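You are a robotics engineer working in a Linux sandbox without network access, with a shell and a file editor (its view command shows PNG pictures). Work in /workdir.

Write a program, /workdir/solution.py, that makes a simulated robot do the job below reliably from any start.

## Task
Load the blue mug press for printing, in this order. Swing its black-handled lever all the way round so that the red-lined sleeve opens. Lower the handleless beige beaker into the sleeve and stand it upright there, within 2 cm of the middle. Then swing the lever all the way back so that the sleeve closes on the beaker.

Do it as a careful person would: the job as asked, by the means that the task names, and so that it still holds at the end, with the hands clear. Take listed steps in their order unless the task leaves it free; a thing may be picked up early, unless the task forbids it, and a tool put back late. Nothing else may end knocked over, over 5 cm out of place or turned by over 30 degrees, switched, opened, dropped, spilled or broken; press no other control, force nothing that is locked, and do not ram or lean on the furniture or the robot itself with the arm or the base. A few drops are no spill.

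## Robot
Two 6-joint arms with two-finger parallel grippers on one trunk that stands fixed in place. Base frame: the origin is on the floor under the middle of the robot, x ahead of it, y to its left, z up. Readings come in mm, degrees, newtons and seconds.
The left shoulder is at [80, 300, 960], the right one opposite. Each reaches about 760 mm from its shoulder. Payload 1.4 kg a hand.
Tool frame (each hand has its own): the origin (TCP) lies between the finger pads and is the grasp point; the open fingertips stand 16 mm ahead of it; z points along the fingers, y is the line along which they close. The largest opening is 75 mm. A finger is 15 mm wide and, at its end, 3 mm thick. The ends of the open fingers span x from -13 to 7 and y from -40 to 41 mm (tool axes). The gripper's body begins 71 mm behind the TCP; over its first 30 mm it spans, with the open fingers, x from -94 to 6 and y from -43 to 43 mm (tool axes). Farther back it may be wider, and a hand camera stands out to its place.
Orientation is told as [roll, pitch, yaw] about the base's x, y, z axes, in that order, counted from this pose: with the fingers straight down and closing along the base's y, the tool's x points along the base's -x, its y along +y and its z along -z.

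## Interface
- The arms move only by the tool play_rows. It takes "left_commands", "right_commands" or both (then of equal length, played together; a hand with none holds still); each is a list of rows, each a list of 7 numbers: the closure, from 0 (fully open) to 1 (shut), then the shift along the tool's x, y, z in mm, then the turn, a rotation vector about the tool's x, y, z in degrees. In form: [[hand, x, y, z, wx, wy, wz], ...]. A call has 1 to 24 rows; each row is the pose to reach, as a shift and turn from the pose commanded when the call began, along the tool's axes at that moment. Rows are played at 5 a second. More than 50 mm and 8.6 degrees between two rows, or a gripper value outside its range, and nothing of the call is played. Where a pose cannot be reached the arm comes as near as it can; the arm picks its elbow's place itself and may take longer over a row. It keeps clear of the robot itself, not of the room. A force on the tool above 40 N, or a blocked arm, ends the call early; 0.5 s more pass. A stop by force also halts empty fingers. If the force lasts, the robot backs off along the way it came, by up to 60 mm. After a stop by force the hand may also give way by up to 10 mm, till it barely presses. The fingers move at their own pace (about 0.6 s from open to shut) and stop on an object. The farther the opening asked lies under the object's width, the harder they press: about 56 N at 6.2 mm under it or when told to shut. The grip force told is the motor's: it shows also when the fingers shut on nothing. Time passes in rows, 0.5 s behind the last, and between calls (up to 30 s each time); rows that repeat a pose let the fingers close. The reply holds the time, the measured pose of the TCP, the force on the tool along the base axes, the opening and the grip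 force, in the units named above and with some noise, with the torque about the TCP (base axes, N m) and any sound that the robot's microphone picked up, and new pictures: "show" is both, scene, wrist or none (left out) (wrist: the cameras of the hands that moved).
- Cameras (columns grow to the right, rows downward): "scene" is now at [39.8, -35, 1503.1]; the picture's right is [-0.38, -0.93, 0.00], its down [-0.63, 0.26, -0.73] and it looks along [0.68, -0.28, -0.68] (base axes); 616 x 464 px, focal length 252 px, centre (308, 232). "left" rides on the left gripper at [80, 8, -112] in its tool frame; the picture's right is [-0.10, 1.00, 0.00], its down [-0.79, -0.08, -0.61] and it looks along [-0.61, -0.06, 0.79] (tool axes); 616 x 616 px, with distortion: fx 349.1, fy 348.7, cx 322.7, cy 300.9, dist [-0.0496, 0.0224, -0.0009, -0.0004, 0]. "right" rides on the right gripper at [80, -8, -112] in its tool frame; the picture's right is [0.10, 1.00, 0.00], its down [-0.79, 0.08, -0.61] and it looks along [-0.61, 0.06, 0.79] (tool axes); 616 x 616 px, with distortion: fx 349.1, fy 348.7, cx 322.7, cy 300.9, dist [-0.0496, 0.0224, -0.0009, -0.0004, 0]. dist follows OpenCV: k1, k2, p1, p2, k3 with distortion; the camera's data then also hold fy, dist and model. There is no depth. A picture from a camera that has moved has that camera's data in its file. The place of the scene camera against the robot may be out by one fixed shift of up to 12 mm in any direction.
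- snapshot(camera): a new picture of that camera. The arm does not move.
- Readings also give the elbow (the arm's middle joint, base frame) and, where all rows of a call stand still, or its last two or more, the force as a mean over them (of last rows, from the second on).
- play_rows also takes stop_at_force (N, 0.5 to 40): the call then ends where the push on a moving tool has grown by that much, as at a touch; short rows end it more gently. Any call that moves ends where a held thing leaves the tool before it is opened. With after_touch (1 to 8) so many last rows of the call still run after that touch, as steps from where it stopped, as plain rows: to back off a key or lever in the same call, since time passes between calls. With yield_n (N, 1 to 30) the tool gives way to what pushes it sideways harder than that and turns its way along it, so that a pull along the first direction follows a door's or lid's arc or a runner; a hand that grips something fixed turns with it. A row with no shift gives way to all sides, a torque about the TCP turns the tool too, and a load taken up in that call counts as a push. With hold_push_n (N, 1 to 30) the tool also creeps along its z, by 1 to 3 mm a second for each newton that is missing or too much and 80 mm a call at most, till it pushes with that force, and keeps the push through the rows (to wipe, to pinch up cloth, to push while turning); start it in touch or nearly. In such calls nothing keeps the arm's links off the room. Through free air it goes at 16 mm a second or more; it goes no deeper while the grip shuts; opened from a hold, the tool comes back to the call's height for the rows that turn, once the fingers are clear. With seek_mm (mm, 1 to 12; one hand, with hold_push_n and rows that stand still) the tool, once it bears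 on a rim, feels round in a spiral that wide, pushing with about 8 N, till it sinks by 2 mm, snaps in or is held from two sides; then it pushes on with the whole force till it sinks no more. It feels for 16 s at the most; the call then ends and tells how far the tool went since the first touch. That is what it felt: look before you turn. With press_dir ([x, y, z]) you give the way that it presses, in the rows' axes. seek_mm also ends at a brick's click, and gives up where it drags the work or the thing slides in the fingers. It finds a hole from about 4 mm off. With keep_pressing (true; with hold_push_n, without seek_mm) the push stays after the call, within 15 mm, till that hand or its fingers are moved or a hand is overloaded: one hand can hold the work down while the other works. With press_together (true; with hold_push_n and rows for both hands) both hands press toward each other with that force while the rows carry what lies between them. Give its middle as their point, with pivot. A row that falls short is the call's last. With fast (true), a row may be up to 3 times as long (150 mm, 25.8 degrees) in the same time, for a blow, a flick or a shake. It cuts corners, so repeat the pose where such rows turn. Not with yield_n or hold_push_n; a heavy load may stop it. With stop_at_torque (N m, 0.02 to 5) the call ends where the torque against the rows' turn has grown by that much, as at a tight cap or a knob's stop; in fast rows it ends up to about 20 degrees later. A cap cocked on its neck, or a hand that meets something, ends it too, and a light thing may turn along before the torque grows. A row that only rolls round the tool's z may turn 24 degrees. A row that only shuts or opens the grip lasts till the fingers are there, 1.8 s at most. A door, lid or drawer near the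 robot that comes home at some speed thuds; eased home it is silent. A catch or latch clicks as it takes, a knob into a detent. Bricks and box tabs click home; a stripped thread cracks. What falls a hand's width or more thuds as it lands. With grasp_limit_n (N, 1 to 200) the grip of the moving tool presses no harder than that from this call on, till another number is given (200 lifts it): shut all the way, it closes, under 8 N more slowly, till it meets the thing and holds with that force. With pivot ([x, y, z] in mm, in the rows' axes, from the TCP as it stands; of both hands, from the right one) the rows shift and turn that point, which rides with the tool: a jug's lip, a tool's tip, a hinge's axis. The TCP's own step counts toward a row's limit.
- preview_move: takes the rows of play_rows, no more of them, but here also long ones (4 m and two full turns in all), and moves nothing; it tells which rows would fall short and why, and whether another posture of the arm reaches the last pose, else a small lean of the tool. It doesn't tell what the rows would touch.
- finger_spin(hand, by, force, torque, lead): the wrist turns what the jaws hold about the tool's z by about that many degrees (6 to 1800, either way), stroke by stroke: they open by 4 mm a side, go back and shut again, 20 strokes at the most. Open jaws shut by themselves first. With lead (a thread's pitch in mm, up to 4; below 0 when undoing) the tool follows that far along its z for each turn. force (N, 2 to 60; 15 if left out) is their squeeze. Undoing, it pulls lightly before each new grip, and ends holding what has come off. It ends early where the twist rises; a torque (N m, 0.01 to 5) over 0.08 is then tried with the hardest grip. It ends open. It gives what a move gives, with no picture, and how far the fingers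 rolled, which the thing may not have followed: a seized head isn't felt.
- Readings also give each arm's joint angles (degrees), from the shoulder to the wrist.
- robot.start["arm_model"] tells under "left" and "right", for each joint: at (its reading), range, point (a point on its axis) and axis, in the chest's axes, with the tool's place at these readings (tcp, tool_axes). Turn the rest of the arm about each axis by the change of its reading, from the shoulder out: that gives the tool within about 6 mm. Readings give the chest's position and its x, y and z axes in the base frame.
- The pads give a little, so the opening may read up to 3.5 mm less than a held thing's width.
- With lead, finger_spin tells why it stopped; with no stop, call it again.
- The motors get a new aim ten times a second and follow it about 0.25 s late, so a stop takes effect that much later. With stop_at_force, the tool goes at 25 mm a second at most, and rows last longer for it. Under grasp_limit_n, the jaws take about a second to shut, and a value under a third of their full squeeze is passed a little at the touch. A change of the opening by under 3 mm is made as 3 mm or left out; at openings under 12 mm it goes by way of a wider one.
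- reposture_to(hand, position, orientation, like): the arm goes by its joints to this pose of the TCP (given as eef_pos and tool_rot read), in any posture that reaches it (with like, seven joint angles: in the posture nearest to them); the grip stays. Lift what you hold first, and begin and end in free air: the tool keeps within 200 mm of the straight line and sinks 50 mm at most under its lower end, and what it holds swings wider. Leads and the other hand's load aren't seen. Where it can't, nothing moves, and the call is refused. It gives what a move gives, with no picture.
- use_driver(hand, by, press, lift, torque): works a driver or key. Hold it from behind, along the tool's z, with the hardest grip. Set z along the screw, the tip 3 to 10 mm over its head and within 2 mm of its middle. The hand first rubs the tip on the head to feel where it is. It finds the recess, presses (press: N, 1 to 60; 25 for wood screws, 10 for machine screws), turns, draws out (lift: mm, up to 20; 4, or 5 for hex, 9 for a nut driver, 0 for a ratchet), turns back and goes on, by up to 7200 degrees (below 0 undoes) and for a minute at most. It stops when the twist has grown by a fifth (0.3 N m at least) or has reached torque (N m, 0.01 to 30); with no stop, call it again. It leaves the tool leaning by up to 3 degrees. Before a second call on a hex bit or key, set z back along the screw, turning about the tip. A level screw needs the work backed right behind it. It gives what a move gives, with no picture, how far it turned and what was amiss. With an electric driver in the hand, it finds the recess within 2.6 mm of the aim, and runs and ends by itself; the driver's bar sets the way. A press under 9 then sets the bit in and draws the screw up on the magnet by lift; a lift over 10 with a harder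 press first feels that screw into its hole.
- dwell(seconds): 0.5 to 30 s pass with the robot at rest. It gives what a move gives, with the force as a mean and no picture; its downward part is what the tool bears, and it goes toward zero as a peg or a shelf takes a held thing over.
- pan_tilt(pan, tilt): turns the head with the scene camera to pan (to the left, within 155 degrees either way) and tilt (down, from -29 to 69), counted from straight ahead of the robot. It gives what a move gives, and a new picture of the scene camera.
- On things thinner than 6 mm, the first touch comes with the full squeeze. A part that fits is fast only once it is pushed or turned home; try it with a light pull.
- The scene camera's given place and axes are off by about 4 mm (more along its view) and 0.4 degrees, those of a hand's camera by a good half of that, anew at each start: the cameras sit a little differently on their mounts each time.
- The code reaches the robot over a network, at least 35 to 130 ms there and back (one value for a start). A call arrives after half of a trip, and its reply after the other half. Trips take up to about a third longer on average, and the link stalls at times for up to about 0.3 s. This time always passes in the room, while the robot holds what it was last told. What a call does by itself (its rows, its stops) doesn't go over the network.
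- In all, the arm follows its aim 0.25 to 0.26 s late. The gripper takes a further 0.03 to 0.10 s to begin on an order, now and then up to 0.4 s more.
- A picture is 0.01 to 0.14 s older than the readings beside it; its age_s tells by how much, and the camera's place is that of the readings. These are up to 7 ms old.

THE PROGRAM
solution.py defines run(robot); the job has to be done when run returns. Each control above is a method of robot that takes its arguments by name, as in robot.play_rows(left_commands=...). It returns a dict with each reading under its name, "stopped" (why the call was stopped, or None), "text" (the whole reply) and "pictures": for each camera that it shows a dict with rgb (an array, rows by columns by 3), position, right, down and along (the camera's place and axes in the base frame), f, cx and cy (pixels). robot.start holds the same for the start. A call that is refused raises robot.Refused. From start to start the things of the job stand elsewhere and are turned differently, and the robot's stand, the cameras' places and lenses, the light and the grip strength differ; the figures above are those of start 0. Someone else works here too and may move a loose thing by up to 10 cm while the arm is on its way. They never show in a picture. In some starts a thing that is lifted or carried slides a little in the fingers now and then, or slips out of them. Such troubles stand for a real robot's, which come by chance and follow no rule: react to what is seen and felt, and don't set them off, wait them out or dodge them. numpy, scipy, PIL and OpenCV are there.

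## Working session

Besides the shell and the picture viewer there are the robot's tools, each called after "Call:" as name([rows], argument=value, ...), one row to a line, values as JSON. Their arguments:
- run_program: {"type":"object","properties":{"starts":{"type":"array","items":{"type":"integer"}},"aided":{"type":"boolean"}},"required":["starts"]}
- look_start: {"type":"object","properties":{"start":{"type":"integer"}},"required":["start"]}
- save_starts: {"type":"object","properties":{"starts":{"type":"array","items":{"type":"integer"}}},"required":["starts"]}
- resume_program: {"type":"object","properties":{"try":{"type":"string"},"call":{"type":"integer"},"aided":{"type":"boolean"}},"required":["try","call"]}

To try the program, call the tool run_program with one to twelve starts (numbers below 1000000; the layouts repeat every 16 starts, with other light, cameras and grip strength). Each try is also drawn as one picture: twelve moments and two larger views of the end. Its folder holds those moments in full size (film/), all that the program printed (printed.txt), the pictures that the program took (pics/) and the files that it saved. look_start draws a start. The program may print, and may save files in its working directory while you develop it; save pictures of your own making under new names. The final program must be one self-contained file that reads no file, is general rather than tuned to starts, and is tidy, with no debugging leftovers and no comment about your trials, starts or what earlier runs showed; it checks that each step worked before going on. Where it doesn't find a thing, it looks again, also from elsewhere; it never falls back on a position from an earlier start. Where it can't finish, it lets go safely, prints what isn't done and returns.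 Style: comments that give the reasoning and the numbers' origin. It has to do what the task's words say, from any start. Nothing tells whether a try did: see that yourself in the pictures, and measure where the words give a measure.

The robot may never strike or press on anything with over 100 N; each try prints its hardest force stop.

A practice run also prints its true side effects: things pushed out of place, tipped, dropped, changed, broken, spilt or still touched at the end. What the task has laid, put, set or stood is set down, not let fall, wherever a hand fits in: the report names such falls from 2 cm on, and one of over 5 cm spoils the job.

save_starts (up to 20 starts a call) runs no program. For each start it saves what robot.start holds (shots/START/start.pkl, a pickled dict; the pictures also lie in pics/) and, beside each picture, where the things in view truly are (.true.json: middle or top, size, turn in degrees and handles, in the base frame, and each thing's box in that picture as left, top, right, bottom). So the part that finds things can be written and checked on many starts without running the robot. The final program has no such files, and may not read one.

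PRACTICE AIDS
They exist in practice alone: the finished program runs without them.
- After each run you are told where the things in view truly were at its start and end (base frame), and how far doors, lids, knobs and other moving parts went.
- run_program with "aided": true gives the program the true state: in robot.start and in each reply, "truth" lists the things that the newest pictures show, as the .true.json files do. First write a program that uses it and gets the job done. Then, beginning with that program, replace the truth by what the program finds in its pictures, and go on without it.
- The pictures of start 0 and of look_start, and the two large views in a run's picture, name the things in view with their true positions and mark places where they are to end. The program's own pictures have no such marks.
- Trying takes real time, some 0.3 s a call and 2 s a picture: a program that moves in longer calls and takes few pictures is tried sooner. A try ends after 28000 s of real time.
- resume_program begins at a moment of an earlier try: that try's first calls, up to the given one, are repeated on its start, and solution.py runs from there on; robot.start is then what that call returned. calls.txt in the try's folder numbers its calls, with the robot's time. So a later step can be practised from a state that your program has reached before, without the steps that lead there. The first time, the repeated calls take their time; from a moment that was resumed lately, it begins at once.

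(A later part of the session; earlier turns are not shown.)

Call:
run_program(starts=[300,301,302,303,304,305,306,307,308,310], aided=true)

```text
start 300: the program ran to its end; ended at 158 s after 86 calls; force stops 0; side effects: none; picture: runs/022_start300/film.png
truly, at the start (base frame, mm): mug press clamp middle [578.0, 158.0, 974.0], turned to 58.0 degrees (shut 0.0, open 58.0); bisque beaker middle [589.0, -104.0, 933.0], turned 90.0 degrees; mug press cradle top [648.0, 150.0, 904.0], turned -90.0 degrees; hardboard place mat middle [563.0, 430.0, 886.0], turned -87.0 degrees; hardboard place mat middle [563.0, 430.0, 882.0], turned -90.0 degrees; mug press jaw middle [623.0, 154.0, 949.0], turned to -0.0 degrees (shut 0.0, open 14.0); transfer card middle [728.0, 430.0, 883.0], turned -93.0 degrees; transfer card middle [728.0, 430.0, 881.0], turned -90.0 degrees; mug press middle [683.0, 150.0, 960.0], turned -90.0 degrees; mug with transfer middle [718.0, -97.0, 927.0], turned -90.0 degrees; screen bench fourth unit top drawer middle [667.0, 557.0, 741.0], slid to 0.0 (shut 0.0, open 380.0); heat press heat dial middle [649.0, 615.0, 922.0], turned to 0.0 degrees (shut 0.0, open 180.0)
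truly, at the end (base frame, mm): mug press clamp middle [578.0, 158.0, 974.0], turned to 57.9 degrees (shut 0.0, open 58.0); bisque beaker middle [656.0, 150.0, 958.0], turned 114.0 degrees; hardboard place mat middle [563.0, 430.0, 886.0], turned -87.0 degrees; hardboard place mat middle [563.0, 430.0, 882.0], turned -90.0 degrees; mug press jaw middle [620.0, 154.0, 949.0], turned to 2.5 degrees (shut 0.0, open 14.0)
truly, parts that move: mug press clamp turns from 0 (shut) to 58 (open) degrees: 58 at the start, -0 to 58 on the way, 57.9 at the end; mug press jaw turns from 0 (shut) to 14 (open) degrees: -0 at the start, -0 to 2.6 on the way, 2.5 at the end; screen bench fourth unit top drawer slides from 0 (shut) to 380 (open) mm: 0 at the start, 0 to 0 on the way, 0 at the end; heat press heat dial turns from 0 (shut) to 180 (open) degrees: 0 at the start, 0 to 0 on the way, 0 at the end; mug press power switch turns from -24 (shut) to 24 (open) degrees: -24 at the start, -24 to -24 on the way, -24 at the end
Done: the beaker stands in the closed sleeve, 7 mm from its middle.

start 301: the program ran to its end; ended at 117 s after 63 calls; force stops 0; side effects: none; picture: runs/022_start301/film.png
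truly, at the start (base frame, mm): mug press clamp middle [528.0, 8.0, 974.0], turned to 58.0 degrees (shut 0.0, open 58.0); bisque beaker middle [484.0, -250.0, 933.0], turned -116.0 degrees; mug press cradle top [598.0, 0.0, 904.0], turned -90.0 degrees; hardboard place mat middle [513.0, 280.0, 886.0], turned -87.0 degrees; hardboard place mat middle [513.0, 280.0, 882.0], turned -90.0 degrees; heat press heat dial middle [599.0, 465.0, 922.0], turned to 0.0 degrees (shut 0.0, open 180.0); transfer card middle [678.0, 280.0, 883.0], turned -93.0 degrees; transfer card middle [678.0, 280.0, 881.0], turned -90.0 degrees; screen bench fourth unit top drawer middle [617.0, 407.0, 741.0], slid to 0.0 (shut 0.0, open 380.0); mug press jaw middle [573.0, 4.0, 949.0], turned to -0.0 degrees (shut 0.0, open 14.0); mug with transfer middle [668.0, -247.0, 927.0], turned -90.0 degrees; screen bench fourth unit second drawer middle [617.0, 407.0, 595.0], slid to 0.0 (shut 0.0, open 380.0); mug press middle [633.0, 0.0, 960.0], turned -90.0 degrees; heat press middle [698.0, 625.0, 947.0], turned -90.0 degrees
truly, at the end (base frame, mm): mug press clamp middle [506.0, 62.0, 974.0], turned to 18.1 degrees (shut 0.0, open 58.0); bisque beaker middle [484.0, -250.0, 933.0], turned -116.0 degrees; mug press cradle top [598.0, 1.0, 904.0], turned -90.0 degrees; hardboard place mat middle [513.0, 280.0, 886.0], turned -87.0 degrees; hardboard place mat middle [513.0, 280.0, 882.0], turned -90.0 degrees; heat press heat dial middle [599.0, 465.0, 922.0], turned to 0.0 degrees (shut 0.0, open 180.0); mug with transfer middle [668.0, -247.0, 927.0], turned -90.0 degrees; transfer card middle [678.0, 280.0, 883.0], turned -93.0 degrees; transfer card middle [678.0, 280.0, 881.0],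 turned -90.0 degrees; mug press jaw middle [538.0, 29.0, 949.0], turned to -0.0 degrees (shut 0.0, open 14.0)
truly, parts that move: mug press clamp turns from 0 (shut) to 58 (open) degrees: 58 at the start, -0 to 58 on the way, 18.1 at the end; heat press heat dial turns from 0 (shut) to 180 (open) degrees: 0 at the start, 0 to 0 on the way, 0 at the end; screen bench fourth unit top drawer slides from 0 (shut) to 380 (open) mm: 0 at the start, 0 to 0 on the way, 0 at the end; mug press jaw turns from 0 (shut) to 14 (open) degrees: -0 at the start, -0 to -0 on the way, -0 at the end; screen bench fourth unit second drawer slides from 0 (shut) to 380 (open) mm: 0 at the start, 0 to 0 on the way, 0 at the end; mug press power switch turns from -24 (shut) to 24 (open) degrees: -24 at the start, -24 to -24 on the way, -24 at the end
Not done: open the sleeve, stand the beaker in the sleeve, close the sleeve on it (the lever stays 17 degrees short of its stop).

start 302: the program ran to its end; ended at 166 s after 90 calls; force stops 0; side effects: none; picture: runs/022_start302/film.png
truly, at the start (base frame, mm): mug press clamp middle [578.0, 158.0, 974.0], turned to 58.0 degrees (shut 0.0, open 58.0); bisque beaker middle [550.0, -124.0, 933.0], turned -97.0 degrees; hardboard place mat middle [563.0, 430.0, 886.0], turned -87.0 degrees; hardboard place mat middle [563.0, 430.0, 882.0], turned -90.0 degrees; mug press jaw middle [623.0, 154.0, 949.0], turned to -0.0 degrees (shut 0.0, open 14.0); transfer card middle [728.0, 430.0, 883.0], turned -93.0 degrees; transfer card middle [728.0, 430.0, 881.0], turned -90.0 degrees; mug press middle [683.0, 150.0, 960.0], turned -90.0 degrees; mug with transfer middle [718.0, -97.0, 927.0], turned -90.0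 degrees; screen bench fourth unit top drawer middle [667.0, 557.0, 741.0], slid to 0.0 (shut 0.0, open 380.0)
truly, at the end (base frame, mm): mug press clamp middle [578.0, 158.0, 974.0], turned to 57.9 degrees (shut 0.0, open 58.0); bisque beaker middle [657.0, 153.0, 959.0], turned -65.0 degrees; hardboard place mat middle [563.0, 430.0, 886.0], turned -87.0 degrees; hardboard place mat middle [563.0, 430.0, 882.0], turned -90.0 degrees; mug press jaw middle [621.0, 154.0, 949.0], turned to 2.0 degrees (shut 0.0, open 14.0)
truly, parts that move: mug press clamp turns from 0 (shut) to 58 (open) degrees: 58 at the start, -0 to 58 on the way, 57.9 at the end; mug press jaw turns from 0 (shut) to 14 (open) degrees: -0 at the start, -0 to 2.1 on the way, 2 at the end; screen bench fourth unit top drawer slides from 0 (shut) to 380 (open) mm: 0 at the start, 0 to 0 on the way, 0 at the end; mug press power switch turns from -24 (shut) to 24 (open) degrees: -24 at the start, -24 to -24 on the way, -24 at the end; heat press heat dial turns from 0 (shut) to 180 (open) degrees: 0 at the start, 0 to 0 on the way, 0 at the end
Done: the beaker stands in the closed sleeve, 9 mm from its middle.

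start 303: the program ran to its end; ended at 155 s after 82 calls; force stops 0; side effects: none; picture: runs/022_start303/film.png
truly, at the start (base frame, mm): mug press clamp middle [528.0, -42.0, 974.0], turned to 58.0 degrees (shut 0.0, open 58.0); bisque beaker middle [454.0, -140.0, 933.0], turned -91.0 degrees; hardboard place mat middle [513.0, 230.0, 886.0], turned -87.0 degrees; hardboard place mat middle [513.0, 230.0, 882.0], turned -90.0 degrees; heat press heat dial middle [599.0, 415.0, 922.0], turned to 0.0 degrees (shut 0.0, open 180.0); mug with transfer middle [668.0, -297.0, 927.0], turned -90.0 degrees; screen bench fourth unit top drawer middle [617.0, 357.0, 741.0], slid to 0.0 (shut 0.0, open 380.0); transfer card middle [678.0, 230.0, 883.0], turned -93.0 degrees; transfer card middle [678.0, 230.0, 881.0], turned -90.0 degrees; mug press jaw middle [573.0, -46.0, 949.0], turned to -0.0 degrees (shut 0.0, open 14.0); screen bench fourth unit second drawer middle [617.0, 357.0, 595.0], slid to 0.0 (shut 0.0, open 380.0); mug press middle [633.0, -50.0, 960.0], turned -90.0 degrees; heat press middle [698.0, 575.0, 947.0], turned -90.0 degrees; screen bench fifth unit door middle [449.0, -212.0, 466.0], turned to 0.0 degrees (shut 0.0, open 95.0)
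truly, at the end (base frame, mm): mug press clamp middle [528.0, -41.0, 974.0], turned to 57.9 degrees (shut 0.0, open 58.0); bisque beaker middle [605.0, -48.0, 958.0], turned -110.0 degrees; mug press cradle top [598.0, -50.0, 904.0], turned -90.0 degrees; hardboard place mat middle [513.0, 230.0, 886.0], turned -87.0 degrees; hardboard place mat middle [513.0, 230.0, 882.0], turned -90.0 degrees; heat press power switch middle [631.0, 430.0, 1015.0], turned to -24.0 degrees (shut -24.0, open 24.0); heat press heat dial middle [599.0, 415.0, 922.0], turned to 0.0 degrees (shut 0.0, open 180.0); mug with transfer middle [668.0, -297.0, 927.0], turned -90.0 degrees; mug press jaw middle [570.0, -45.0, 949.0], turned to 2.6 degrees (shut 0.0, open 14.0); heat press hot plate middle [683.0, 620.0, 1117.0], slid to -0.0 (shut 0.0, open 14.0); transfer card middle [678.0, 230.0, 883.0], turned -93.0 degrees; transfer card middle [678.0, 230.0, 881.0], turned -90.0 degrees
truly, parts that move: mug press clamp turns from 0 (shut) to 58 (open) degrees: 58 at the start, -0 to 58 on the way, 57.9 at the end; heat press heat dial turns from 0 (shut) to 180 (open) degrees: 0 at the start, 0 to 0 on the way, 0 at the end; screen bench fourth unit top drawer slides from 0 (shut) to 380 (open) mm: 0 at the start, 0 to 0 on the way, 0 at the end; mug press jaw turns from 0 (shut) to 14 (open) degrees: -0 at the start, -0 to 2.7 on the way, 2.6 at the end; screen bench fourth unit second drawer slides from 0 (shut) to 380 (open) mm: 0 at the start, 0 to 0 on the way, 0 at the end; screen bench fifth unit door turns from 0 (shut) to 95 (open) degrees: 0 at the start, 0 to 0 on the way, 0 at the end; heat press hot plate slides from 0 (shut) to 14 (open) mm: -0 at the start, -0 to -0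 on the way, -0 at the end; mug press power switch turns from -24 (shut) to 24 (open) degrees: -24 at the start, -24 to -24 on the way, -24 at the end
Done: the beaker stands in the closed sleeve, 6 mm from its middle.

start 304: the program ran to its end; ended at 168 s after 92 calls; force stops 0; side effects: none; picture: runs/022_start304/film.png
truly, at the start (base frame, mm): mug press clamp middle [528.0, 8.0, 974.0], turned to 58.0 degrees (shut 0.0, open 58.0); bisque beaker middle [528.0, -220.0, 933.0], turned -39.0 degrees; mug press cradle top [598.0, 0.0, 904.0], turned -90.0 degrees; hardboard place mat middle [513.0, 280.0, 886.0], turned -87.0 degrees; hardboard place mat middle [513.0, 280.0, 882.0], turned -90.0 degrees; heat press heat dial middle [599.0, 465.0, 922.0], turned to 0.0 degrees (shut 0.0, open 180.0); transfer card middle [678.0, 280.0, 883.0], turned -93.0 degrees; transfer card middle [678.0, 280.0, 881.0], turned -90.0 degrees; mug with transfer middle [668.0, -247.0, 927.0], turned -90.0 degrees; screen bench fourth unit top drawer middle [617.0, 407.0, 741.0], slid to 0.0 (shut 0.0, open 380.0); mug press jaw middle [573.0, 4.0, 949.0], turned to -0.0 degrees (shut 0.0, open 14.0); screen bench fourth unit second drawer middle [617.0, 407.0, 595.0], slid to 0.0 (shut 0.0, open 380.0); mug press middle [633.0, 0.0, 960.0], turned -90.0 degrees; heat press middle [698.0, 625.0, 947.0], turned -90.0 degrees; screen bench fifth unit door middle [449.0, -162.0, 466.0], turned to 0.0 degrees (shut 0.0, open 95.0)
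truly, at the end (base frame, mm): mug press clamp middle [528.0, 8.0, 974.0], turned to 57.9 degrees (shut 0.0, open 58.0); bisque beaker middle [606.0, 2.0, 958.0], turned -50.0 degrees; mug press cradle top [598.0, 0.0, 904.0], turned -90.0 degrees; hardboard place mat middle [513.0, 280.0, 886.0], turned -87.0 degrees; hardboard place mat middle [513.0, 280.0, 882.0], turned -90.0 degrees; heat press heat dial middle [599.0, 465.0, 922.0], turned to 0.0 degrees (shut 0.0, open 180.0); mug with transfer middle [668.0, -247.0, 927.0], turned -90.0 degrees; transfer card middle [678.0, 280.0, 883.0], turned -93.0 degrees; transfer card middle [678.0, 280.0, 881.0], turned -90.0 degrees
truly, parts that move: mug press clamp turns from 0 (shut) to 58 (open) degrees: 58 at the start, -0 to 58 on the way, 57.9 at the end; heat press heat dial turns from 0 (shut) to 180 (open) degrees: 0 at the start, 0 to 0 on the way, 0 at the end; screen bench fourth unit top drawer slides from 0 (shut) to 380 (open) mm: 0 at the start, 0 to 0 on the way, 0 at the end; mug press jaw turns from 0 (shut) to 14 (open) degrees: -0 at the start, -0 to 2.8 on the way, 2.7 at the end; screen bench fourth unit second drawer slides from 0 (shut) to 380 (open) mm: 0 at the start, 0 to 0 on the way, 0 at the end; screen bench fifth unit door turns from 0 (shut) to 95 (open) degrees: 0 at the start, 0 to 0 on the way, 0 at the end; mug press power switch turns from -24 (shut) to 24 (open) degrees: -24 at the start, -24 to -24 on the way, -24 at the end; heat press power switch turns from -24 (shut) to 24 (open) degrees: -24 at the start, -24 to -24 on the way, -24 at the end
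Done: the beaker stands in the closed sleeve, 10 mm from its middle.

start 305: the program ran to its end; ended at 187 s after 102 calls; force stops 0; side effects: none; picture: runs/022_start305/film.png
truly, at the start (base frame, mm): mug press clamp middle [528.0, -42.0, 974.0], turned to 58.0 degrees (shut 0.0, open 58.0); bisque beaker middle [560.0, -301.0, 933.0], turned 76.0 degrees; mug press cradle top [598.0, -50.0, 904.0], turned -90.0 degrees; hardboard place mat middle [513.0, 230.0, 886.0], turned -87.0 degrees; hardboard place mat middle [513.0, 230.0, 882.0], turned -90.0 degrees; heat press heat dial middle [599.0, 415.0, 922.0], turned to 0.0 degrees (shut 0.0, open 180.0); screen bench fourth unit top drawer middle [617.0, 357.0, 741.0], slid to 0.0 (shut 0.0, open 380.0); mug with transfer middle [668.0, -297.0, 927.0], turned -90.0 degrees; transfer card middle [678.0, 230.0, 883.0], turned -93.0 degrees; transfer card middle [678.0, 230.0, 881.0], turned -90.0 degrees; mug press jaw middle [573.0, -46.0, 949.0], turned to -0.0 degrees (shut 0.0, open 14.0); screen bench fourth unit second drawer middle [617.0, 357.0, 595.0], slid to 0.0 (shut 0.0, open 380.0); mug press middle [633.0, -50.0, 960.0], turned -90.0 degrees; heat press middle [698.0, 575.0, 947.0], turned -90.0 degrees; screen bench fifth unit door middle [449.0, -212.0, 466.0], turned to 0.0 degrees (shut 0.0, open 95.0)
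truly, at the end (base frame, mm): mug press clamp middle [528.0, -42.0, 974.0], turned to 57.9 degrees (shut 0.0, open 58.0); bisque beaker middle [605.0, -48.0, 958.0], turned 70.0 degrees; mug press cradle top [598.0, -50.0, 904.0], turned -90.0 degrees; hardboard place mat middle [513.0, 230.0, 886.0], turned -87.0 degrees; hardboard place mat middle [513.0, 230.0, 882.0], turned -90.0 degrees; heat press heat dial middle [599.0, 415.0, 922.0], turned to 0.0 degrees (shut 0.0, open 180.0); mug with transfer middle [668.0, -297.0, 927.0], turned -90.0 degrees; transfer card middle [678.0, 230.0, 883.0], turned -93.0 degrees; mug press jaw middle [570.0, -46.0, 949.0], turned to 2.7 degrees (shut 0.0, open 14.0); transfer card middle [678.0, 230.0, 881.0], turned -90.0 degrees; heat press hot plate middle [683.0, 620.0, 1117.0], slid to -0.0 (shut 0.0, open 14.0); heat press middle [698.0, 575.0, 947.0], turned -90.0 degrees
truly, parts that move: mug press clamp turns from 0 (shut) to 58 (open) degrees: 58 at the start, 0 to 58 on the way, 57.9 at the end; heat press heat dial turns from 0 (shut) to 180 (open) degrees: 0 at the start, 0 to 0 on the way, 0 at the end; screen bench fourth unit top drawer slides from 0 (shut) to 380 (open) mm: 0 at the start, 0 to 0 on the way, 0 at the end; mug press jaw turns from 0 (shut) to 14 (open) degrees: -0 at the start, -0 to 2.8 on the way, 2.7 at the end; screen bench fourth unit second drawer slides from 0 (shut) to 380 (open) mm: 0 at the start, 0 to 0 on the way, 0 at the end; screen bench fifth unit door turns from 0 (shut) to 95 (open) degrees: 0 at the start, 0 to 0 on the way, 0 at the end; heat press hot plate slides from 0 (shut) to 14 (open) mm: -0 at the start, -0 to -0 on the way, -0 at the end; mug press power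 switch turns from -24 (shut) to 24 (open) degrees: -24 at the start, -24 to -24 on the way, -24 at the end
Done: the beaker stands in the closed sleeve, 6 mm from its middle.

start 306: the program ran to its end; ended at 201 s after 116 calls; force stops 0; side effects: none; picture: runs/022_start306/film.png
truly, at the start (base frame, mm): mug press clamp middle [528.0, 58.0, 974.0], turned to 58.0 degrees (shut 0.0, open 58.0); bisque beaker middle [462.0, -243.0, 933.0], turned 117.0 degrees; mug press cradle top [598.0, 50.0, 904.0], turned -90.0 degrees; hardboard place mat middle [513.0, 330.0, 886.0], turned -87.0 degrees; hardboard place mat middle [513.0, 330.0, 882.0], turned -90.0 degrees; transfer card middle [678.0, 330.0, 883.0], turned -93.0 degrees; transfer card middle [678.0, 330.0, 881.0], turned -90.0 degrees; screen bench fourth unit top drawer middle [617.0, 457.0, 741.0], slid to 0.0 (shut 0.0, open 380.0); mug press jaw middle [573.0, 54.0, 949.0], turned to -0.0 degrees (shut 0.0, open 14.0); heat press power switch middle [631.0, 530.0, 1015.0], turned to -24.0 degrees (shut -24.0, open 24.0); mug with transfer middle [668.0, -197.0, 927.0], turned -90.0 degrees; mug press middle [633.0, 50.0, 960.0], turned -90.0 degrees; screen bench fourth unit second drawer middle [617.0, 457.0, 595.0], slid to 0.0 (shut 0.0, open 380.0)
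truly, at the end (base frame, mm): mug press clamp middle [528.0, 58.0, 974.0], turned to 57.9 degrees (shut 0.0, open 58.0); bisque beaker middle [607.0, 52.0, 958.0], turned 177.0 degrees; hardboard place mat middle [513.0, 330.0, 886.0], turned -87.0 degrees; hardboard place mat middle [513.0, 330.0, 882.0], turned -90.0 degrees; heat press power switch middle [631.0, 530.0, 1015.0], turned to -24.0 degrees (shut -24.0, open 24.0); heat press heat dial middle [599.0, 515.0, 922.0], turned to 0.0 degrees (shut 0.0, open 180.0); transfer card middle [678.0, 330.0, 883.0], turned -93.0 degrees; transfer card middle [678.0, 330.0, 881.0], turned -90.0 degrees; mug press jaw middle [571.0, 54.0, 949.0], turned to 2.2 degrees (shut 0.0, open 14.0); mug with transfer middle [668.0, -197.0, 927.0], turned -90.0 degrees
truly, parts that move: mug press clamp turns from 0 (shut) to 58 (open) degrees: 58 at the start, -0 to 58 on the way, 57.9 at the end; screen bench fourth unit top drawer slides from 0 (shut) to 380 (open) mm: 0 at the start, 0 to 0 on the way, 0 at the end; mug press jaw turns from 0 (shut) to 14 (open) degrees: -0 at the start, -0 to 2.3 on the way, 2.2 at the end; heat press power switch turns from -24 (shut) to 24 (open) degrees: -24 at the start, -24 to -24 on the way, -24 at the end; screen bench fourth unit second drawer slides from 0 (shut) to 380 (open) mm: 0 at the start, 0 to 0 on the way, 0 at the end; heat press heat dial turns from 0 (shut) to 180 (open) degrees: 0 at the start, 0 to 0 on the way, 0 at the end; mug press power switch turns from -24 (shut) to 24 (open) degrees: -24 at the start, -24 to -24 on the way, -24 at the end
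Done: the beaker stands in the closed sleeve, 9 mm from its middle.

start 307: the program ran to its end; ended at 173 s after 94 calls; force stops 0; side effects: none; picture: runs/022_start307/film.png
truly, at the start (base frame, mm): mug press clamp middle [528.0, 8.0, 974.0], turned to 58.0 degrees (shut 0.0, open 58.0); bisque beaker middle [451.0, -224.0, 933.0], turned -79.0 degrees; mug press cradle top [598.0, 0.0, 904.0], turned -90.0 degrees; hardboard place mat middle [513.0, 280.0, 886.0], turned -87.0 degrees; hardboard place mat middle [513.0, 280.0, 882.0], turned -90.0 degrees; heat press heat dial middle [599.0, 465.0, 922.0], turned to 0.0 degrees (shut 0.0, open 180.0); transfer card middle [678.0, 280.0, 883.0], turned -93.0 degrees; transfer card middle [678.0, 280.0, 881.0], turned -90.0 degrees; screen bench fourth unit top drawer middle [617.0, 407.0, 741.0], slid to 0.0 (shut 0.0, open 380.0); heat press power switch middle [631.0, 480.0, 1015.0], turned to -24.0 degrees (shut -24.0, open 24.0); mug press jaw middle [573.0, 4.0, 949.0], turned to -0.0 degrees (shut 0.0, open 14.0); mug with transfer middle [668.0, -247.0, 927.0], turned -90.0 degrees; screen bench fourth unit second drawer middle [617.0, 407.0, 595.0], slid to 0.0 (shut 0.0, open 380.0); mug press middle [633.0, 0.0, 960.0], turned -90.0 degrees; heat press middle [698.0, 625.0, 947.0], turned -90.0 degrees
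truly, at the end (base frame, mm): mug press clamp middle [528.0, 8.0, 974.0], turned to 57.9 degrees (shut 0.0, open 58.0); bisque beaker middle [605.0, 3.0, 958.0], turned -110.0 degrees; hardboard place mat middle [513.0, 280.0, 886.0], turned -87.0 degrees; hardboard place mat middle [513.0, 280.0, 882.0], turned -90.0 degrees; heat press power switch middle [631.0, 480.0, 1015.0], turned to -24.0 degrees (shut -24.0, open 24.0); heat press heat dial middle [599.0, 465.0, 922.0], turned to 0.0 degrees (shut 0.0, open 180.0); mug with transfer middle [668.0, -247.0, 927.0], turned -90.0 degrees; transfer card middle [678.0, 280.0, 883.0], turned -93.0 degrees; transfer card middle [678.0, 280.0, 881.0], turned -90.0 degrees
truly, parts that move: mug press clamp turns from 0 (shut) to 58 (open) degrees: 58 at the start, -0 to 58 on the way, 57.9 at the end; heat press heat dial turns from 0 (shut) to 180 (open) degrees: 0 at the start, 0 to 0 on the way, 0 at the end; screen bench fourth unit top drawer slides from 0 (shut) to 380 (open) mm: 0 at the start, 0 to 0 on the way, 0 at the end; heat press power switch turns from -24 (shut) to 24 (open) degrees: -24 at the start, -24 to -24 on the way, -24 at the end; mug press jaw turns from 0 (shut) to 14 (open) degrees: -0 at the start, -0 to 2.9 on the way, 2.8 at the end; screen bench fourth unit second drawer slides from 0 (shut) to 380 (open) mm: 0 at the start, 0 to 0 on the way, 0 at the end; mug press power switch turns from -24 (shut) to 24 (open) degrees: -24 at the start, -24 to -24 on the way, -24 at the end
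Done: the beaker stands in the closed sleeve, 7 mm from its middle.

start 308: the program ran to its end; ended at 164 s after 92 calls; force stops 0; side effects: none; picture: runs/022_start308/film.png
truly, at the start (base frame, mm): mug press clamp middle [528.0, 58.0, 974.0], turned to 58.0 degrees (shut 0.0, open 58.0); bisque beaker middle [532.0, -163.0, 933.0], turned -40.0 degrees; mug press cradle top [598.0, 50.0, 904.0], turned -90.0 degrees; hardboard place mat middle [513.0, 330.0, 886.0], turned -87.0 degrees; hardboard place mat middle [513.0, 330.0, 882.0], turned -90.0 degrees; transfer card middle [678.0, 330.0, 883.0], turned -93.0 degrees; mug with transfer middle [668.0, -197.0, 927.0], turned -90.0 degrees; screen bench fourth unit top drawer middle [617.0, 457.0, 741.0], slid to 0.0 (shut 0.0, open 380.0); mug press jaw middle [573.0, 54.0, 949.0], turned to -0.0 degrees (shut 0.0, open 14.0); mug press middle [633.0, 50.0, 960.0], turned -90.0 degrees; screen bench fourth unit second drawer middle [617.0, 457.0, 595.0], slid to 0.0 (shut 0.0, open 380.0)
truly, at the end (base frame, mm): mug press clamp middle [528.0, 58.0, 974.0], turned to 57.9 degrees (shut 0.0, open 58.0); bisque beaker middle [607.0, 53.0, 958.0], turned -4.0 degrees; hardboard place mat middle [513.0, 330.0, 886.0], turned -87.0 degrees; hardboard place mat middle [513.0, 330.0, 882.0], turned -90.0 degrees; heat press heat dial middle [599.0, 515.0, 922.0], turned to 0.0 degrees (shut 0.0, open 180.0); transfer card middle [678.0, 330.0, 883.0], turned -93.0 degrees; transfer card middle [678.0, 330.0, 881.0], turned -90.0 degrees; mug press jaw middle [571.0, 54.0, 949.0], turned to 2.1 degrees (shut 0.0, open 14.0); mug with transfer middle [668.0, -197.0,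 927.0], turned -90.0 degrees
truly, parts that move: mug press clamp turns from 0 (shut) to 58 (open) degrees: 58 at the start, -0 to 58 on the way, 57.9 at the end; screen bench fourth unit top drawer slides from 0 (shut) to 380 (open) mm: 0 at the start, 0 to 0 on the way, 0 at the end; mug press jaw turns from 0 (shut) to 14 (open) degrees: -0 at the start, -0 to 2.2 on the way, 2.1 at the end; screen bench fourth unit second drawer slides from 0 (shut) to 380 (open) mm: 0 at the start, 0 to 0 on the way, 0 at the end; heat press heat dial turns from 0 (shut) to 180 (open) degrees: 0 at the start, 0 to 0 on the way, 0 at the end; mug press power switch turns from -24 (shut) to 24 (open) degrees: -24 at the start, -24 to -24 on the way, -24 at the end
Done: the beaker stands in the closed sleeve, 10 mm from its middle.

start 310: the program ran to its end; ended at 160 s after 86 calls; force stops 0; side effects: none; picture: runs/022_start310/film.png
truly, at the start (base frame, mm): mug press clamp middle [528.0, 58.0, 974.0], turned to 58.0 degrees (shut 0.0, open 58.0); bisque beaker middle [548.0, -207.0, 933.0], turned 11.0 degrees; mug press cradle top [598.0, 50.0, 904.0], turned -90.0 degrees; hardboard place mat middle [513.0, 330.0, 886.0], turned -87.0 degrees; hardboard place mat middle [513.0, 330.0, 882.0], turned -90.0 degrees; transfer card middle [678.0, 330.0, 883.0], turned -93.0 degrees; transfer card middle [678.0, 330.0, 881.0], turned -90.0 degrees; mug with transfer middle [668.0, -197.0, 927.0], turned -90.0 degrees; screen bench fourth unit top drawer middle [617.0, 457.0, 741.0], slid to 0.0 (shut 0.0, open 380.0); mug press jaw middle [573.0, 54.0, 949.0], turned to -0.0 degrees (shut 0.0, open 14.0); mug press middle [633.0, 50.0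, 960.0], turned -90.0 degrees; screen bench fourth unit second drawer middle [617.0, 457.0, 595.0], slid to 0.0 (shut 0.0, open 380.0)
truly, at the end (base frame, mm): mug press clamp middle [528.0, 58.0, 974.0], turned to 57.9 degrees (shut 0.0, open 58.0); bisque beaker middle [605.0, 53.0, 958.0], turned 10.0 degrees; hardboard place mat middle [513.0, 330.0, 886.0], turned -87.0 degrees; hardboard place mat middle [513.0, 330.0, 882.0], turned -90.0 degrees; heat press power switch middle [631.0, 530.0, 1015.0], turned to -24.0 degrees (shut -24.0, open 24.0); heat press heat dial middle [599.0, 515.0, 922.0], turned to 0.0 degrees (shut 0.0, open 180.0); transfer card middle [678.0, 330.0, 883.0], turned -93.0 degrees; transfer card middle [678.0, 330.0, 881.0], turned -90.0 degrees; mug press jaw middle [570.0, 55.0, 949.0], turned to 2.9 degrees (shut 0.0, open 14.0); mug with transfer middle [668.0, -197.0, 927.0], turned -90.0 degrees
truly, parts that move: mug press clamp turns from 0 (shut) to 58 (open) degrees: 58 at the start, -0 to 58 on the way, 57.9 at the end; screen bench fourth unit top drawer slides from 0 (shut) to 380 (open) mm: 0 at the start, 0 to 0 on the way, 0 at the end; mug press jaw turns from 0 (shut) to 14 (open) degrees: -0 at the start, -0 to 3 on the way, 2.9 at the end; screen bench fourth unit second drawer slides from 0 (shut) to 380 (open) mm: 0 at the start, 0 to 0 on the way, 0 at the end; heat press power switch turns from -24 (shut) to 24 (open) degrees: -24 at the start, -24 to -24 on the way, -24 at the end; heat press heat dial turns from 0 (shut) to 180 (open) degrees: 0 at the start, 0 to 0 on the way, 0 at the end; mug press power switch turns from -24 (shut) to 24 (open) degrees: -24 at the start, -24 to -24 on the way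, -24 at the end
Done: the beaker stands in the closed sleeve, 8 mm from its middle.
```

```bash
cd /workdir; ls runs | tail -15; cat runs/022_start301/log.txt; cat runs/022_start301/calls.txt | head -80
```

```text
021_start204
021_start206
021_start207
021_start209
021_start210
022_start300
022_start301
022_start302
022_start303
022_start304
022_start305
022_start306
022_start307
022_start308
022_start310
   left t 2.3 n 8 at  lag [ 0.   0.2 -0.  -1.7 -0.3 -1.1] q [-0.3 13.1 81.6 84.6 89.5 -0.2] F [-2.9, -0.1, -1.5] w 75.1 0.1  
   left t 5.5 n 13 at  lag [ 0.1  0.5 -0.1  0.1  0.2 -1. ] q [-16.4 -17.   95.   67.7  86.5  -5.4] F [1.7, -1.1, 0.8] w 75.1 0.0  
   right t 7.7 n 8 at  lag [-0.1  0.4  0.1 -1.   0.3 -3. ] q [  0.4  -6.6 103.7  83.   90.3  -0.1] F [-0.6, 0.2, -1.6] w 75.1 0.1  
   right t 10.8 n 13 at  lag [ 0.2  1.  -0.  -1.3 -0.1 -4.4] q [-16.6 -17.1  95.7  67.6  86.3  -5.5] F [-0.1, 0.9, -2.5] w 75.1 0.1  
   left t 17.3 n 18 at [-130.5   64.8  230.4] lag [-0.   0.1 -0.   0.5  1.1  1.1] q [29.2 34.7 30.2 79.1 90.4  0.7] F [-2.3, 0.7, -2.0] w 75.1 0.2  
   look left 110/122 err [ 1.2  3.4  0.9  3.2 12.6 -5.5] new [ 1.2  3.4  0.9  3.2 12.6 -5.5] sd [ 2.6  2.3  3.6 13.3 14.3 14.8] True
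lever seen 0.2
      TRUE mug press clamp [528.0, 8.0, 974.0] None 58.0
      TRUE bisque beaker [484.0, -250.0, 933.0] 0 None
   left t 21.0 n 11 at [-141.4  -26.9  163.7] lag [-0.2  0.2 -0.3 -0.4  1.8  3.6] q [ 53.1  24.2  77.4  29.  142.3  36.7] F [-0.7, 0.8, 0.8] w 52.1 0.0  
   look left 79/80 err [  2.3   1.9   0.2   9.4  11.6 -10.2] new [ 0.3 -0.2 -0.4  4.3 -2.4 -2.3] sd [0.9 0.7 0.7 5.4 4.2 4.1] True
lever seen -0.1
      TRUE mug press clamp [528.0, 8.0, 974.0] None 58.0
      TRUE bisque beaker [484.0, -250.0, 933.0] 0 None
   left t 24.5 n 10 at [-90.7 -20.4 122.5] lag [-0.1  0.1  0.3 -2.1  0.9  3.4] q [ 48.   29.9  78.4  19.  139.4  32.7] F [-3.5, 3.4, -0.5] w 52.1 0.1  
   left t 25.6 n 2 at [-87.8 -22.1 123. ] lag [-0.7 -0.4  0.2 -1.  -0.1  6.7] q [ 47.8  30.1  78.6  17.5 139.1  32.2] F [-1.7, 1.2, 0.6] w 52.1 0.0  
   left t 26.6 n 2 at [-89.1 -20.9 117.6] lag [-0.3 -0.3  0.1 -1.5  0.4  4.4] q [ 47.9  30.3  79.2  17.4 139.1  31.8] F [-2.4, 1.3, 0.6] w 52.1 0.0  
   left t 30.0 n 4 at [-88.9 -19.6 116.4] lag [ 0.1 -0.1  0.3 -1.3  1.6  3.2] q [ 47.8  30.5  79.   17.8 139.3  31.7] F [-3.2, 4.5, -0.1] w 22.4 15.3  
   left t 35.4 n 24 at [-125.8   79.6  117.3] lag [ -0.6   0.7  -4.   -7.1 -17.6  -1.9] q [ 28.    1.1 120.9  -9.8  87.9  -0.4] F [-0.4, -3.8, 0.6] w 22.7 14.1  
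   left t 37.2 n 6 at [-121.9   93.7  117.2] lag [ -0.5   0.9  -2.6  -5.8 -14.   -1.9] q [ 26.2   0.5 121.4  -9.6  87.6  -0.6] F [-0.3, -4.9, 0.0] w 21.6 15.3  
   left t 38.2 n 2 at [-121.8   94.3  117.2] lag [ -1.1   1.   -3.7  -8.  -22.   -1.9] q [ 25.4   0.4 121.6  -9.9  85.6  -0.9] F [0.7, -7.0, 0.8] w 21.9 16.1  
   left t 39.2 n 2 at [-122.    95.   117.6] lag [ -1.7   1.   -5.1 -10.4 -29.8  -1.6] q [ 24.5   0.4 121.8 -10.2  83.3  -1.2] F [2.2, -9.4, -0.2] w 22.4 18.4  
   left t 40.7 n 2 at [-122.3   95.6  117.6] lag [ -2.6   1.2  -6.9 -12.9 -37.7  -1.5] q [ 23.4   0.4 122.  -10.5  80.4  -1.6] F [0.8, -12.3, -2.1] w 22.7 17.5  
   left t 41.7 n 2 at [-122.5   97.2  117.6] lag [ -3.1   1.3  -8.5 -15.4 -44.7  -1.6] q [ 22.4   0.4 122.1 -10.6  77.8  -2.2] F [3.1, -14.9, -3.0] w 23.2 18.2  
   left t 44.6 n 9 at [-121.8   93.3  116.8] lag [-0.2  0.4 -1.9 -3.8 -7.2 -2.3] q [ 26.5   0.4 121.7 -10.2  88.6  -0.6] F [-2.6, 0.0, -0.4] w 21.6 16.1  
   left t 46.2 n 4 at [-119.8   97.2  117.1] lag [ 0.1  0.2 -0.8 -1.8 -3.3 -2. ] q [ 26.4   0.4 121.7 -10.2  89.7  -0.6] F [-1.5, -0.2, -1.8] w 52.4 0.1  
   left t 48.2 n 7 at [-164.5  112.5  162.1] lag [ 0.2 -0.3 -0.2  3.3 -1.   2. ] q [ 27.9 -12.6 123.2   1.1  91.7   0. ] F [3.9, -0.3, 0.8] w 52.4 0.0  
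   look left 80/105 err [ 0.9  4.1  0.2  4.9 15.4 -9.6] new [-0.3  1.  -0.2 -0.3  5.3  2.3] sd [0.6 0.7 0.6 3.6 3.2 3.7] True
lever seen 59.7
      TRUE mug press clamp [509.0, 88.0, 974.0] None -0.0
      TRUE bisque beaker [484.0, -250.0, 933.0] 0 None
   left t 51.7 n 10 at [-122.7   95.5  116.4] lag [ 0.2  0.6 -0.  -3.   1.3 -2.9] q [ 28.    0.7 122.1 -11.   92.2   0. ] F [-5.5, 3.2, -1.1] w 52.4 0.0  
   left t 52.7 n 2 at [-119.7   94.3  118.9] lag [ 0.1  0.6 -0.  -2.5  1.1 -2.5] q [ 28.    1.1 121.7 -11.5  92.2   0. ] F [-3.0, 0.2, -1.0] w 52.4 0.1  
   left t 56.3 n 4 at [-119.5   93.8  118.7] lag [ 0.2  0.5 -0.1 -2.3  0.6 -2.6] q [ 28.1   1.1 121.6 -11.6  92.3  -0.1] F [-3.4, 1.0, 0.1] w 20.5 15.5  
   left t 58.1 n 6 at [-120.6   90.6  118.9] lag [ 0.1  0.1  1.4  1.4  6.5 -0.2] q [ 28.9   1.3 121.3 -11.2  93.6   0.5] F [-2.6, 3.9, 0.6] w 20.5 15.7  
   left t 59.9 n 6 at [-121.1   87.6  118.5] lag [ 0.6  0.2  3.1  2.8 14.6 -0.7] q [ 29.7   1.6 120.8 -10.8  94.9   0.6] F [-4.5, 6.2, 1.0] w 20.8 16.1  
   left t 60.9 n 2 at [-121.6   82.3  118.6] lag [ 1.1  0.3  3.7  3.1 18.1 -0.7] q [ 30.5   2.2 119.9 -10.   95.4   0.4] F [-5.9, 6.8, 0.6] w 20.8 16.2  
   left t 61.8 n 2 at [-121.7   73.3  118.5] lag [ 1.2  0.2  3.9  3.1 18.1 -0.8] q [ 31.5   3.1 118.9  -9.9  95.7   0.3] F [-7.4, 6.4, -0.1] w 21.1 18.7  
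   left t 63.3 n 2 at [-122.    62.4  118.9] lag [ 1.3  0.2  2.7  2.2 15.7 -0.4] q [ 32.9   4.3 117.5  -9.7  96.4   0.6] F [-4.4, 5.6, 0.4] w 21.3 16.1  
   left t 64.3 n 2 at [-120.8   52.1  118.9] lag [ 1.1  0.1  2.3  1.9 13.5 -0.4] q [ 35.4   5.8 115.9  -9.5 101.7   3.4] F [-3.8, 5.8, 0.5] w 21.3 16.3  
   left t 65.3 n 2 at [-120.2   51.7  119.5] lag [ 0.5 -0.3  2.2  3.9  4.2  0.4] q [ 33.7   5.4 116.9 -11.   96.    0.9] F [2.8, -2.1, 0.9] w 21.3 16.1  
   left t 66.9 n 4 at [-123.    48.3  118.7] lag [ 0.1  0.1  0.6  1.2  0.7 -0.4] q [ 33.6   5.4 116.9 -10.9  94.3   0.8] F [1.8, -1.2, -0.1] w 52.4 0.0  
   left t 68.9 n 7 at [-167.1   75.9  160.7] lag [-0.5 -0.4  0.3  2.7 -1.5  0.7] q [ 33.5  -8.8 121.7  -2.3  93.6   0.7] F [3.4, -1.5, 0.8] w 52.4 0.2  
   look left 71/93 err [  1.2   3.9  -0.3   5.4  13.2 -11. ] new [ 0.1 -0.  -0.5  0.1 -2.2 -0.8] sd [0.4 0.4 0.4 1.5 1.7 1.6] True
lever seen 41.6
      TRUE mug press clamp [506.0, 62.0, 974.0] None 17.8
      TRUE bisque beaker [484.0, -250.0, 933.0] 0 None
   left t 72.4 n 10 at [-128.7   55.6  116.6] lag [ 0.3  0.7 -0.  -3.9  1.  -2.7] q [ 32.8   3.6 118.9 -10.6  93.2   0.5] F [-2.7, 1.6, -0.5] w 52.4 0.0  
   left t 73.4 n 2 at [-124.6   54.1  119. ] lag [ 0.1  0.5  0.2 -3.2  0.5 -2.2] q [ 32.7   4.  118.3 -11.2  93.2   0.5] F [-3.4, 2.3, -1.3] w 52.4 0.1  
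   left t 76.8 n 4 at [-124.    54.1  119.3] lag [ 0.2  0.4  0.2 -2.6  0.5 -1.9] q [ 32.7   4.1 118.2 -11.2  93.3   0.3] F [-3.0, 1.5, 0.0] w 21.9 13.5  
   left t 79.4 n 10 at [-122.    82.9  119.3] lag [ -1.1  -0.1  -2.8  -3.2 -14.2   0.3] q [ 28.4   1.4 121.5 -12.3  89.9   0. ] F [2.3, -4.7, 0.6] w 21.6 11.8  
   left t 81.2 n 6 at [-118.3   95.5  119.3] lag [ -1.1   0.   -1.7  -2.3 -12.1   0.3] q [ 26.6   0.9 122.1 -12.3  89.3  -0.3] F [2.4, -4.6, 0.2] w 20.8 16.0  
   left t 82.2 n 2 at [-118.3   96.   119.3] lag [ -1.5   0.3  -2.6  -4.4 -20.1   0.3] q [ 26.1   0.9 122.1 -12.3  87.8  -0.4] F [3.3, -7.4, 0.0] w 21.1 15.8  
   left t 83.2 n 2 at [-118.2   96.4  119.4] lag [ -2.3   0.3  -4.3  -6.6 -28.3   0.4] q [ 25.1   0.8 122.4 -12.7  85.1  -0.7] F [5.3, -11.7, -1.2] w 21.3 17.5  
   left t 84.7 n 2 at [-118.8   97.   119.5] lag [ -2.8   0.3  -5.8  -9.4 -36.2   0.6] q [ 24.3   0.8 122.6 -13.   82.7  -1.3] F [4.0, -12.3, -0.1] w 21.6 16.3  
   left t 85.7 n 2 at [-119.2   97.9  119.9] lag [ -3.4   0.3  -7.7 -12.  -43.8   0.9] q [ 23.2   0.7 122.9 -13.5  79.8  -1.8] F [5.8, -16.1, 0.6] w 21.9 17.7  
   left t 88.1 n 9 at [-118.4   94.6  118.9] lag [-0.8 -0.5 -1.9 -0.9 -7.4 -0.1] q [ 26.8   0.8 122.5 -13.   89.5  -0.6] F [-0.7, -0.3, 0.1] w 20.8 12.5  
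   left t 89.7 n 4 at [-118.8   98.8  115.7] lag [-0.   0.2 -0.8 -1.1 -3.2 -3.4] q [ 26.8   0.8 122.4 -12.   90.6  -0.6] F [-2.0, -0.6, -1.6] w 51.8 0.1  
   left t 91.7 n 7 at [-164.3  112.8  161.4] lag [ 0.1 -0.3 -0.3  3.5 -0.7  1.3] q [ 28.9 -12.4 124.3  -1.   93.1   0. ] F [3.7, -0.5, 0.4] w 51.8 0.1  
   look left 75/101 err [ 0.9  4.1  0.   5.6 15.7 -9.7] new [-0.   0.1  0.   0.4  1.4  0.5] sd [0.3 0.3 0.3 1.  1.3 1.2] True
lever seen 59.7
      TRUE mug press clamp [510.0, 88.0, 974.0] None -0.0
      TRUE bisque beaker [484.0, -250.0, 933.0] 0 None
   left t 95.0 n 10 at [-122.9   95.3  116.5] lag [ 0.4  0.4 -0.1 -3.2  0.9 -2.7] q [ 28.2   0.5 122.3 -11.   92.8  -0.1] F [-3.7, 0.4, -0.7] w 51.8 0.1  
   left t 96.0 n 2 at [-119.9   95.1  118.9] lag [ 0.6  0.5 -0.  -2.9  1.6 -2.4] q [ 28.1   0.8 121.7 -11.2  92.8  -0.1] F [-2.1, 0.8, -0.2] w 51.8 0.1  
   left t 99.5 n 4 at [-118.5   94.2  120.8] lag [ 0.3  0.   0.  -1.6  0.7 -0.4] q [ 28.1   0.9 121.7 -11.7  92.8   0. ] F [-2.8, 1.5, -0.3] w 20.5 15.7  
   left t 101.3 n 6 at [-120.    90.7  120.9] lag [-0.1 -0.3  1.1  1.9  6.6  1.8] q [ 28.8   0.9 121.6 -11.7  93.6   0.5] F [-1.6, 3.1, -0.3] w 20.5 15.8  
   left t 103.1 n 6 at [-120.6   86.6  120.8] lag [ 0.3 -0.2  2.8  3.2 13.6  1.6] q [ 29.8   1.4 121.  -11.2  95.1   0.6] F [-4.2, 5.8, -0.1] w 20.5 16.3  
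   left t 104.1 n 2 at [-120.9   81.3  120.4] lag [ 0.9  0.   3.6  3.7 17.2  1.1] q [ 30.6   2.  119.9 -10.2  95.8   0.5] F [-5.8, 6.3, 1.4] w 20.8 16.8  
   left t 105.1 n 2 at [-121.5   72.3  120.7] lag [ 1.  -0.   3.6  3.2 17.1  1.4] q [ 31.6   2.8 119.  -10.2  95.9   0.5] F [-5.7, 5.2, 0.5] w 21.1 18.3  
   left t 106.6 n 2 at [-121.1   61.3  120.6] lag [ 0.9 -0.2  2.9  2.9 14.7  1.4] q [ 33.    4.  117.8 -10.3  97.    0.9] F [-3.9, 4.7, 1.3] w 21.3 16.4  
   left t 107.6 n 2 at [-120.4   50.8  120.8] lag [ 1.  -0.1  1.9  2.2 12.2  1.5] q [ 35.4   5.6 115.8  -9.5 101.7   3.3] F [-3.5, 4.0, 0.2] w 21.3 16.5  
   left t 108.6 n 2 at [-119.8   50.1  121.2] lag [ 0.4 -0.2  1.9  4.1  3.7  2.1] q [ 33.9   5.4 116.4 -10.5  96.7   1.4] F [2.0, -1.2, 1.6] w 21.3 16.4  
   left t 110.2 n 4 at [-121.8   47.5  119.2] lag [-0.  -0.   0.6  2.2  1.   0.1] q [ 33.9   5.4 116.9 -11.   95.4   1.3] F [1.1, -0.5, 1.5] w 52.4 0.1  
   left t 112.2 n 7 at [-166.6   73.9  160.3] lag [-0.3 -0.3  0.2  3.1 -1.9  0.2] q [ 33.8  -8.5 121.3  -2.1  94.    0.7] F [2.4, -2.2, 0.6] w 52.4 0.1  
   look left 72/95 err [  1.3   3.9  -0.5   5.6  13.2 -11.1] new [ 0.  -0.  -0.2 -0.  -1.  -0.5] sd [0.2 0.3 0.3 0.9 1.3 1.1] True
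lever seen 41.5
      TRUE mug press clamp [506.0, 62.0, 974.0] None 18.1
      TRUE bisque beaker [484.0, -250.0, 933.0] 0 None
Not done: open the sleeve, stand the beaker in the sleeve, close the sleeve on it (the lever stays 17 degrees short of its stop).
   left t 117.0 n 17 at [-280.5  372.6  210.7] lag [ 0.1  0.4 -0.2 -0.1  0.1 -3. ] q [-16.4 -17.3  95.8  67.2  86.3  -5.6] F [-0.9, -1.2, -2.7] w 52.4 0.0  
1 2.3 s play_rows
2 5.5 s play_rows
3 7.7 s play_rows
4 10.8 s play_rows
5 12.0 s pan_tilt
6 17.3 s play_rows
7 17.3 s snapshot
8 21.0 s play_rows
9 21.1 s snapshot
10 24.5 s play_rows
11 25.6 s play_rows
12 26.6 s play_rows
13 30.0 s play_rows
14 35.4 s play_rows
15 37.2 s play_rows
16 38.2 s play_rows
17 39.2 s play_rows
18 40.7 s play_rows
19 41.7 s play_rows
20 44.6 s play_rows
21 46.2 s play_rows
22 48.2 s play_rows
23 48.3 s snapshot
24 51.7 s play_rows
25 52.7 s play_rows
26 56.3 s play_rows
27 58.1 s play_rows
28 59.9 s play_rows
29 60.9 s play_rows
30 61.8 s play_rows
31 63.3 s play_rows
32 64.3 s play_rows
33 65.3 s play_rows
34 66.9 s play_rows
35 68.9 s play_rows
36 69.0 s snapshot
37 72.4 s play_rows
38 73.4 s play_rows
39 76.8 s play_rows
40 79.4 s play_rows
41 81.2 s play_rows
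42 82.2 s play_rows
43 83.2 s play_rows
44 84.7 s play_rows
45 85.7 s play_rows
46 88.1 s play_rows
47 89.7 s play_rows
48 91.7 s play_rows
49 91.7 s snapshot
50 95.0 s play_rows
51 96.0 s play_rows
52 99.5 s play_rows
53 101.3 s play_rows
54 103.1 s play_rows
55 104.1 s play_rows
56 105.1 s play_rows
57 106.6 s play_rows
58 107.6 s play_rows
59 108.6 s play_rows
60 110.2 s play_rows
61 112.2 s play_rows
62 112.3 s snapshot
63 117.0 s play_rows
```

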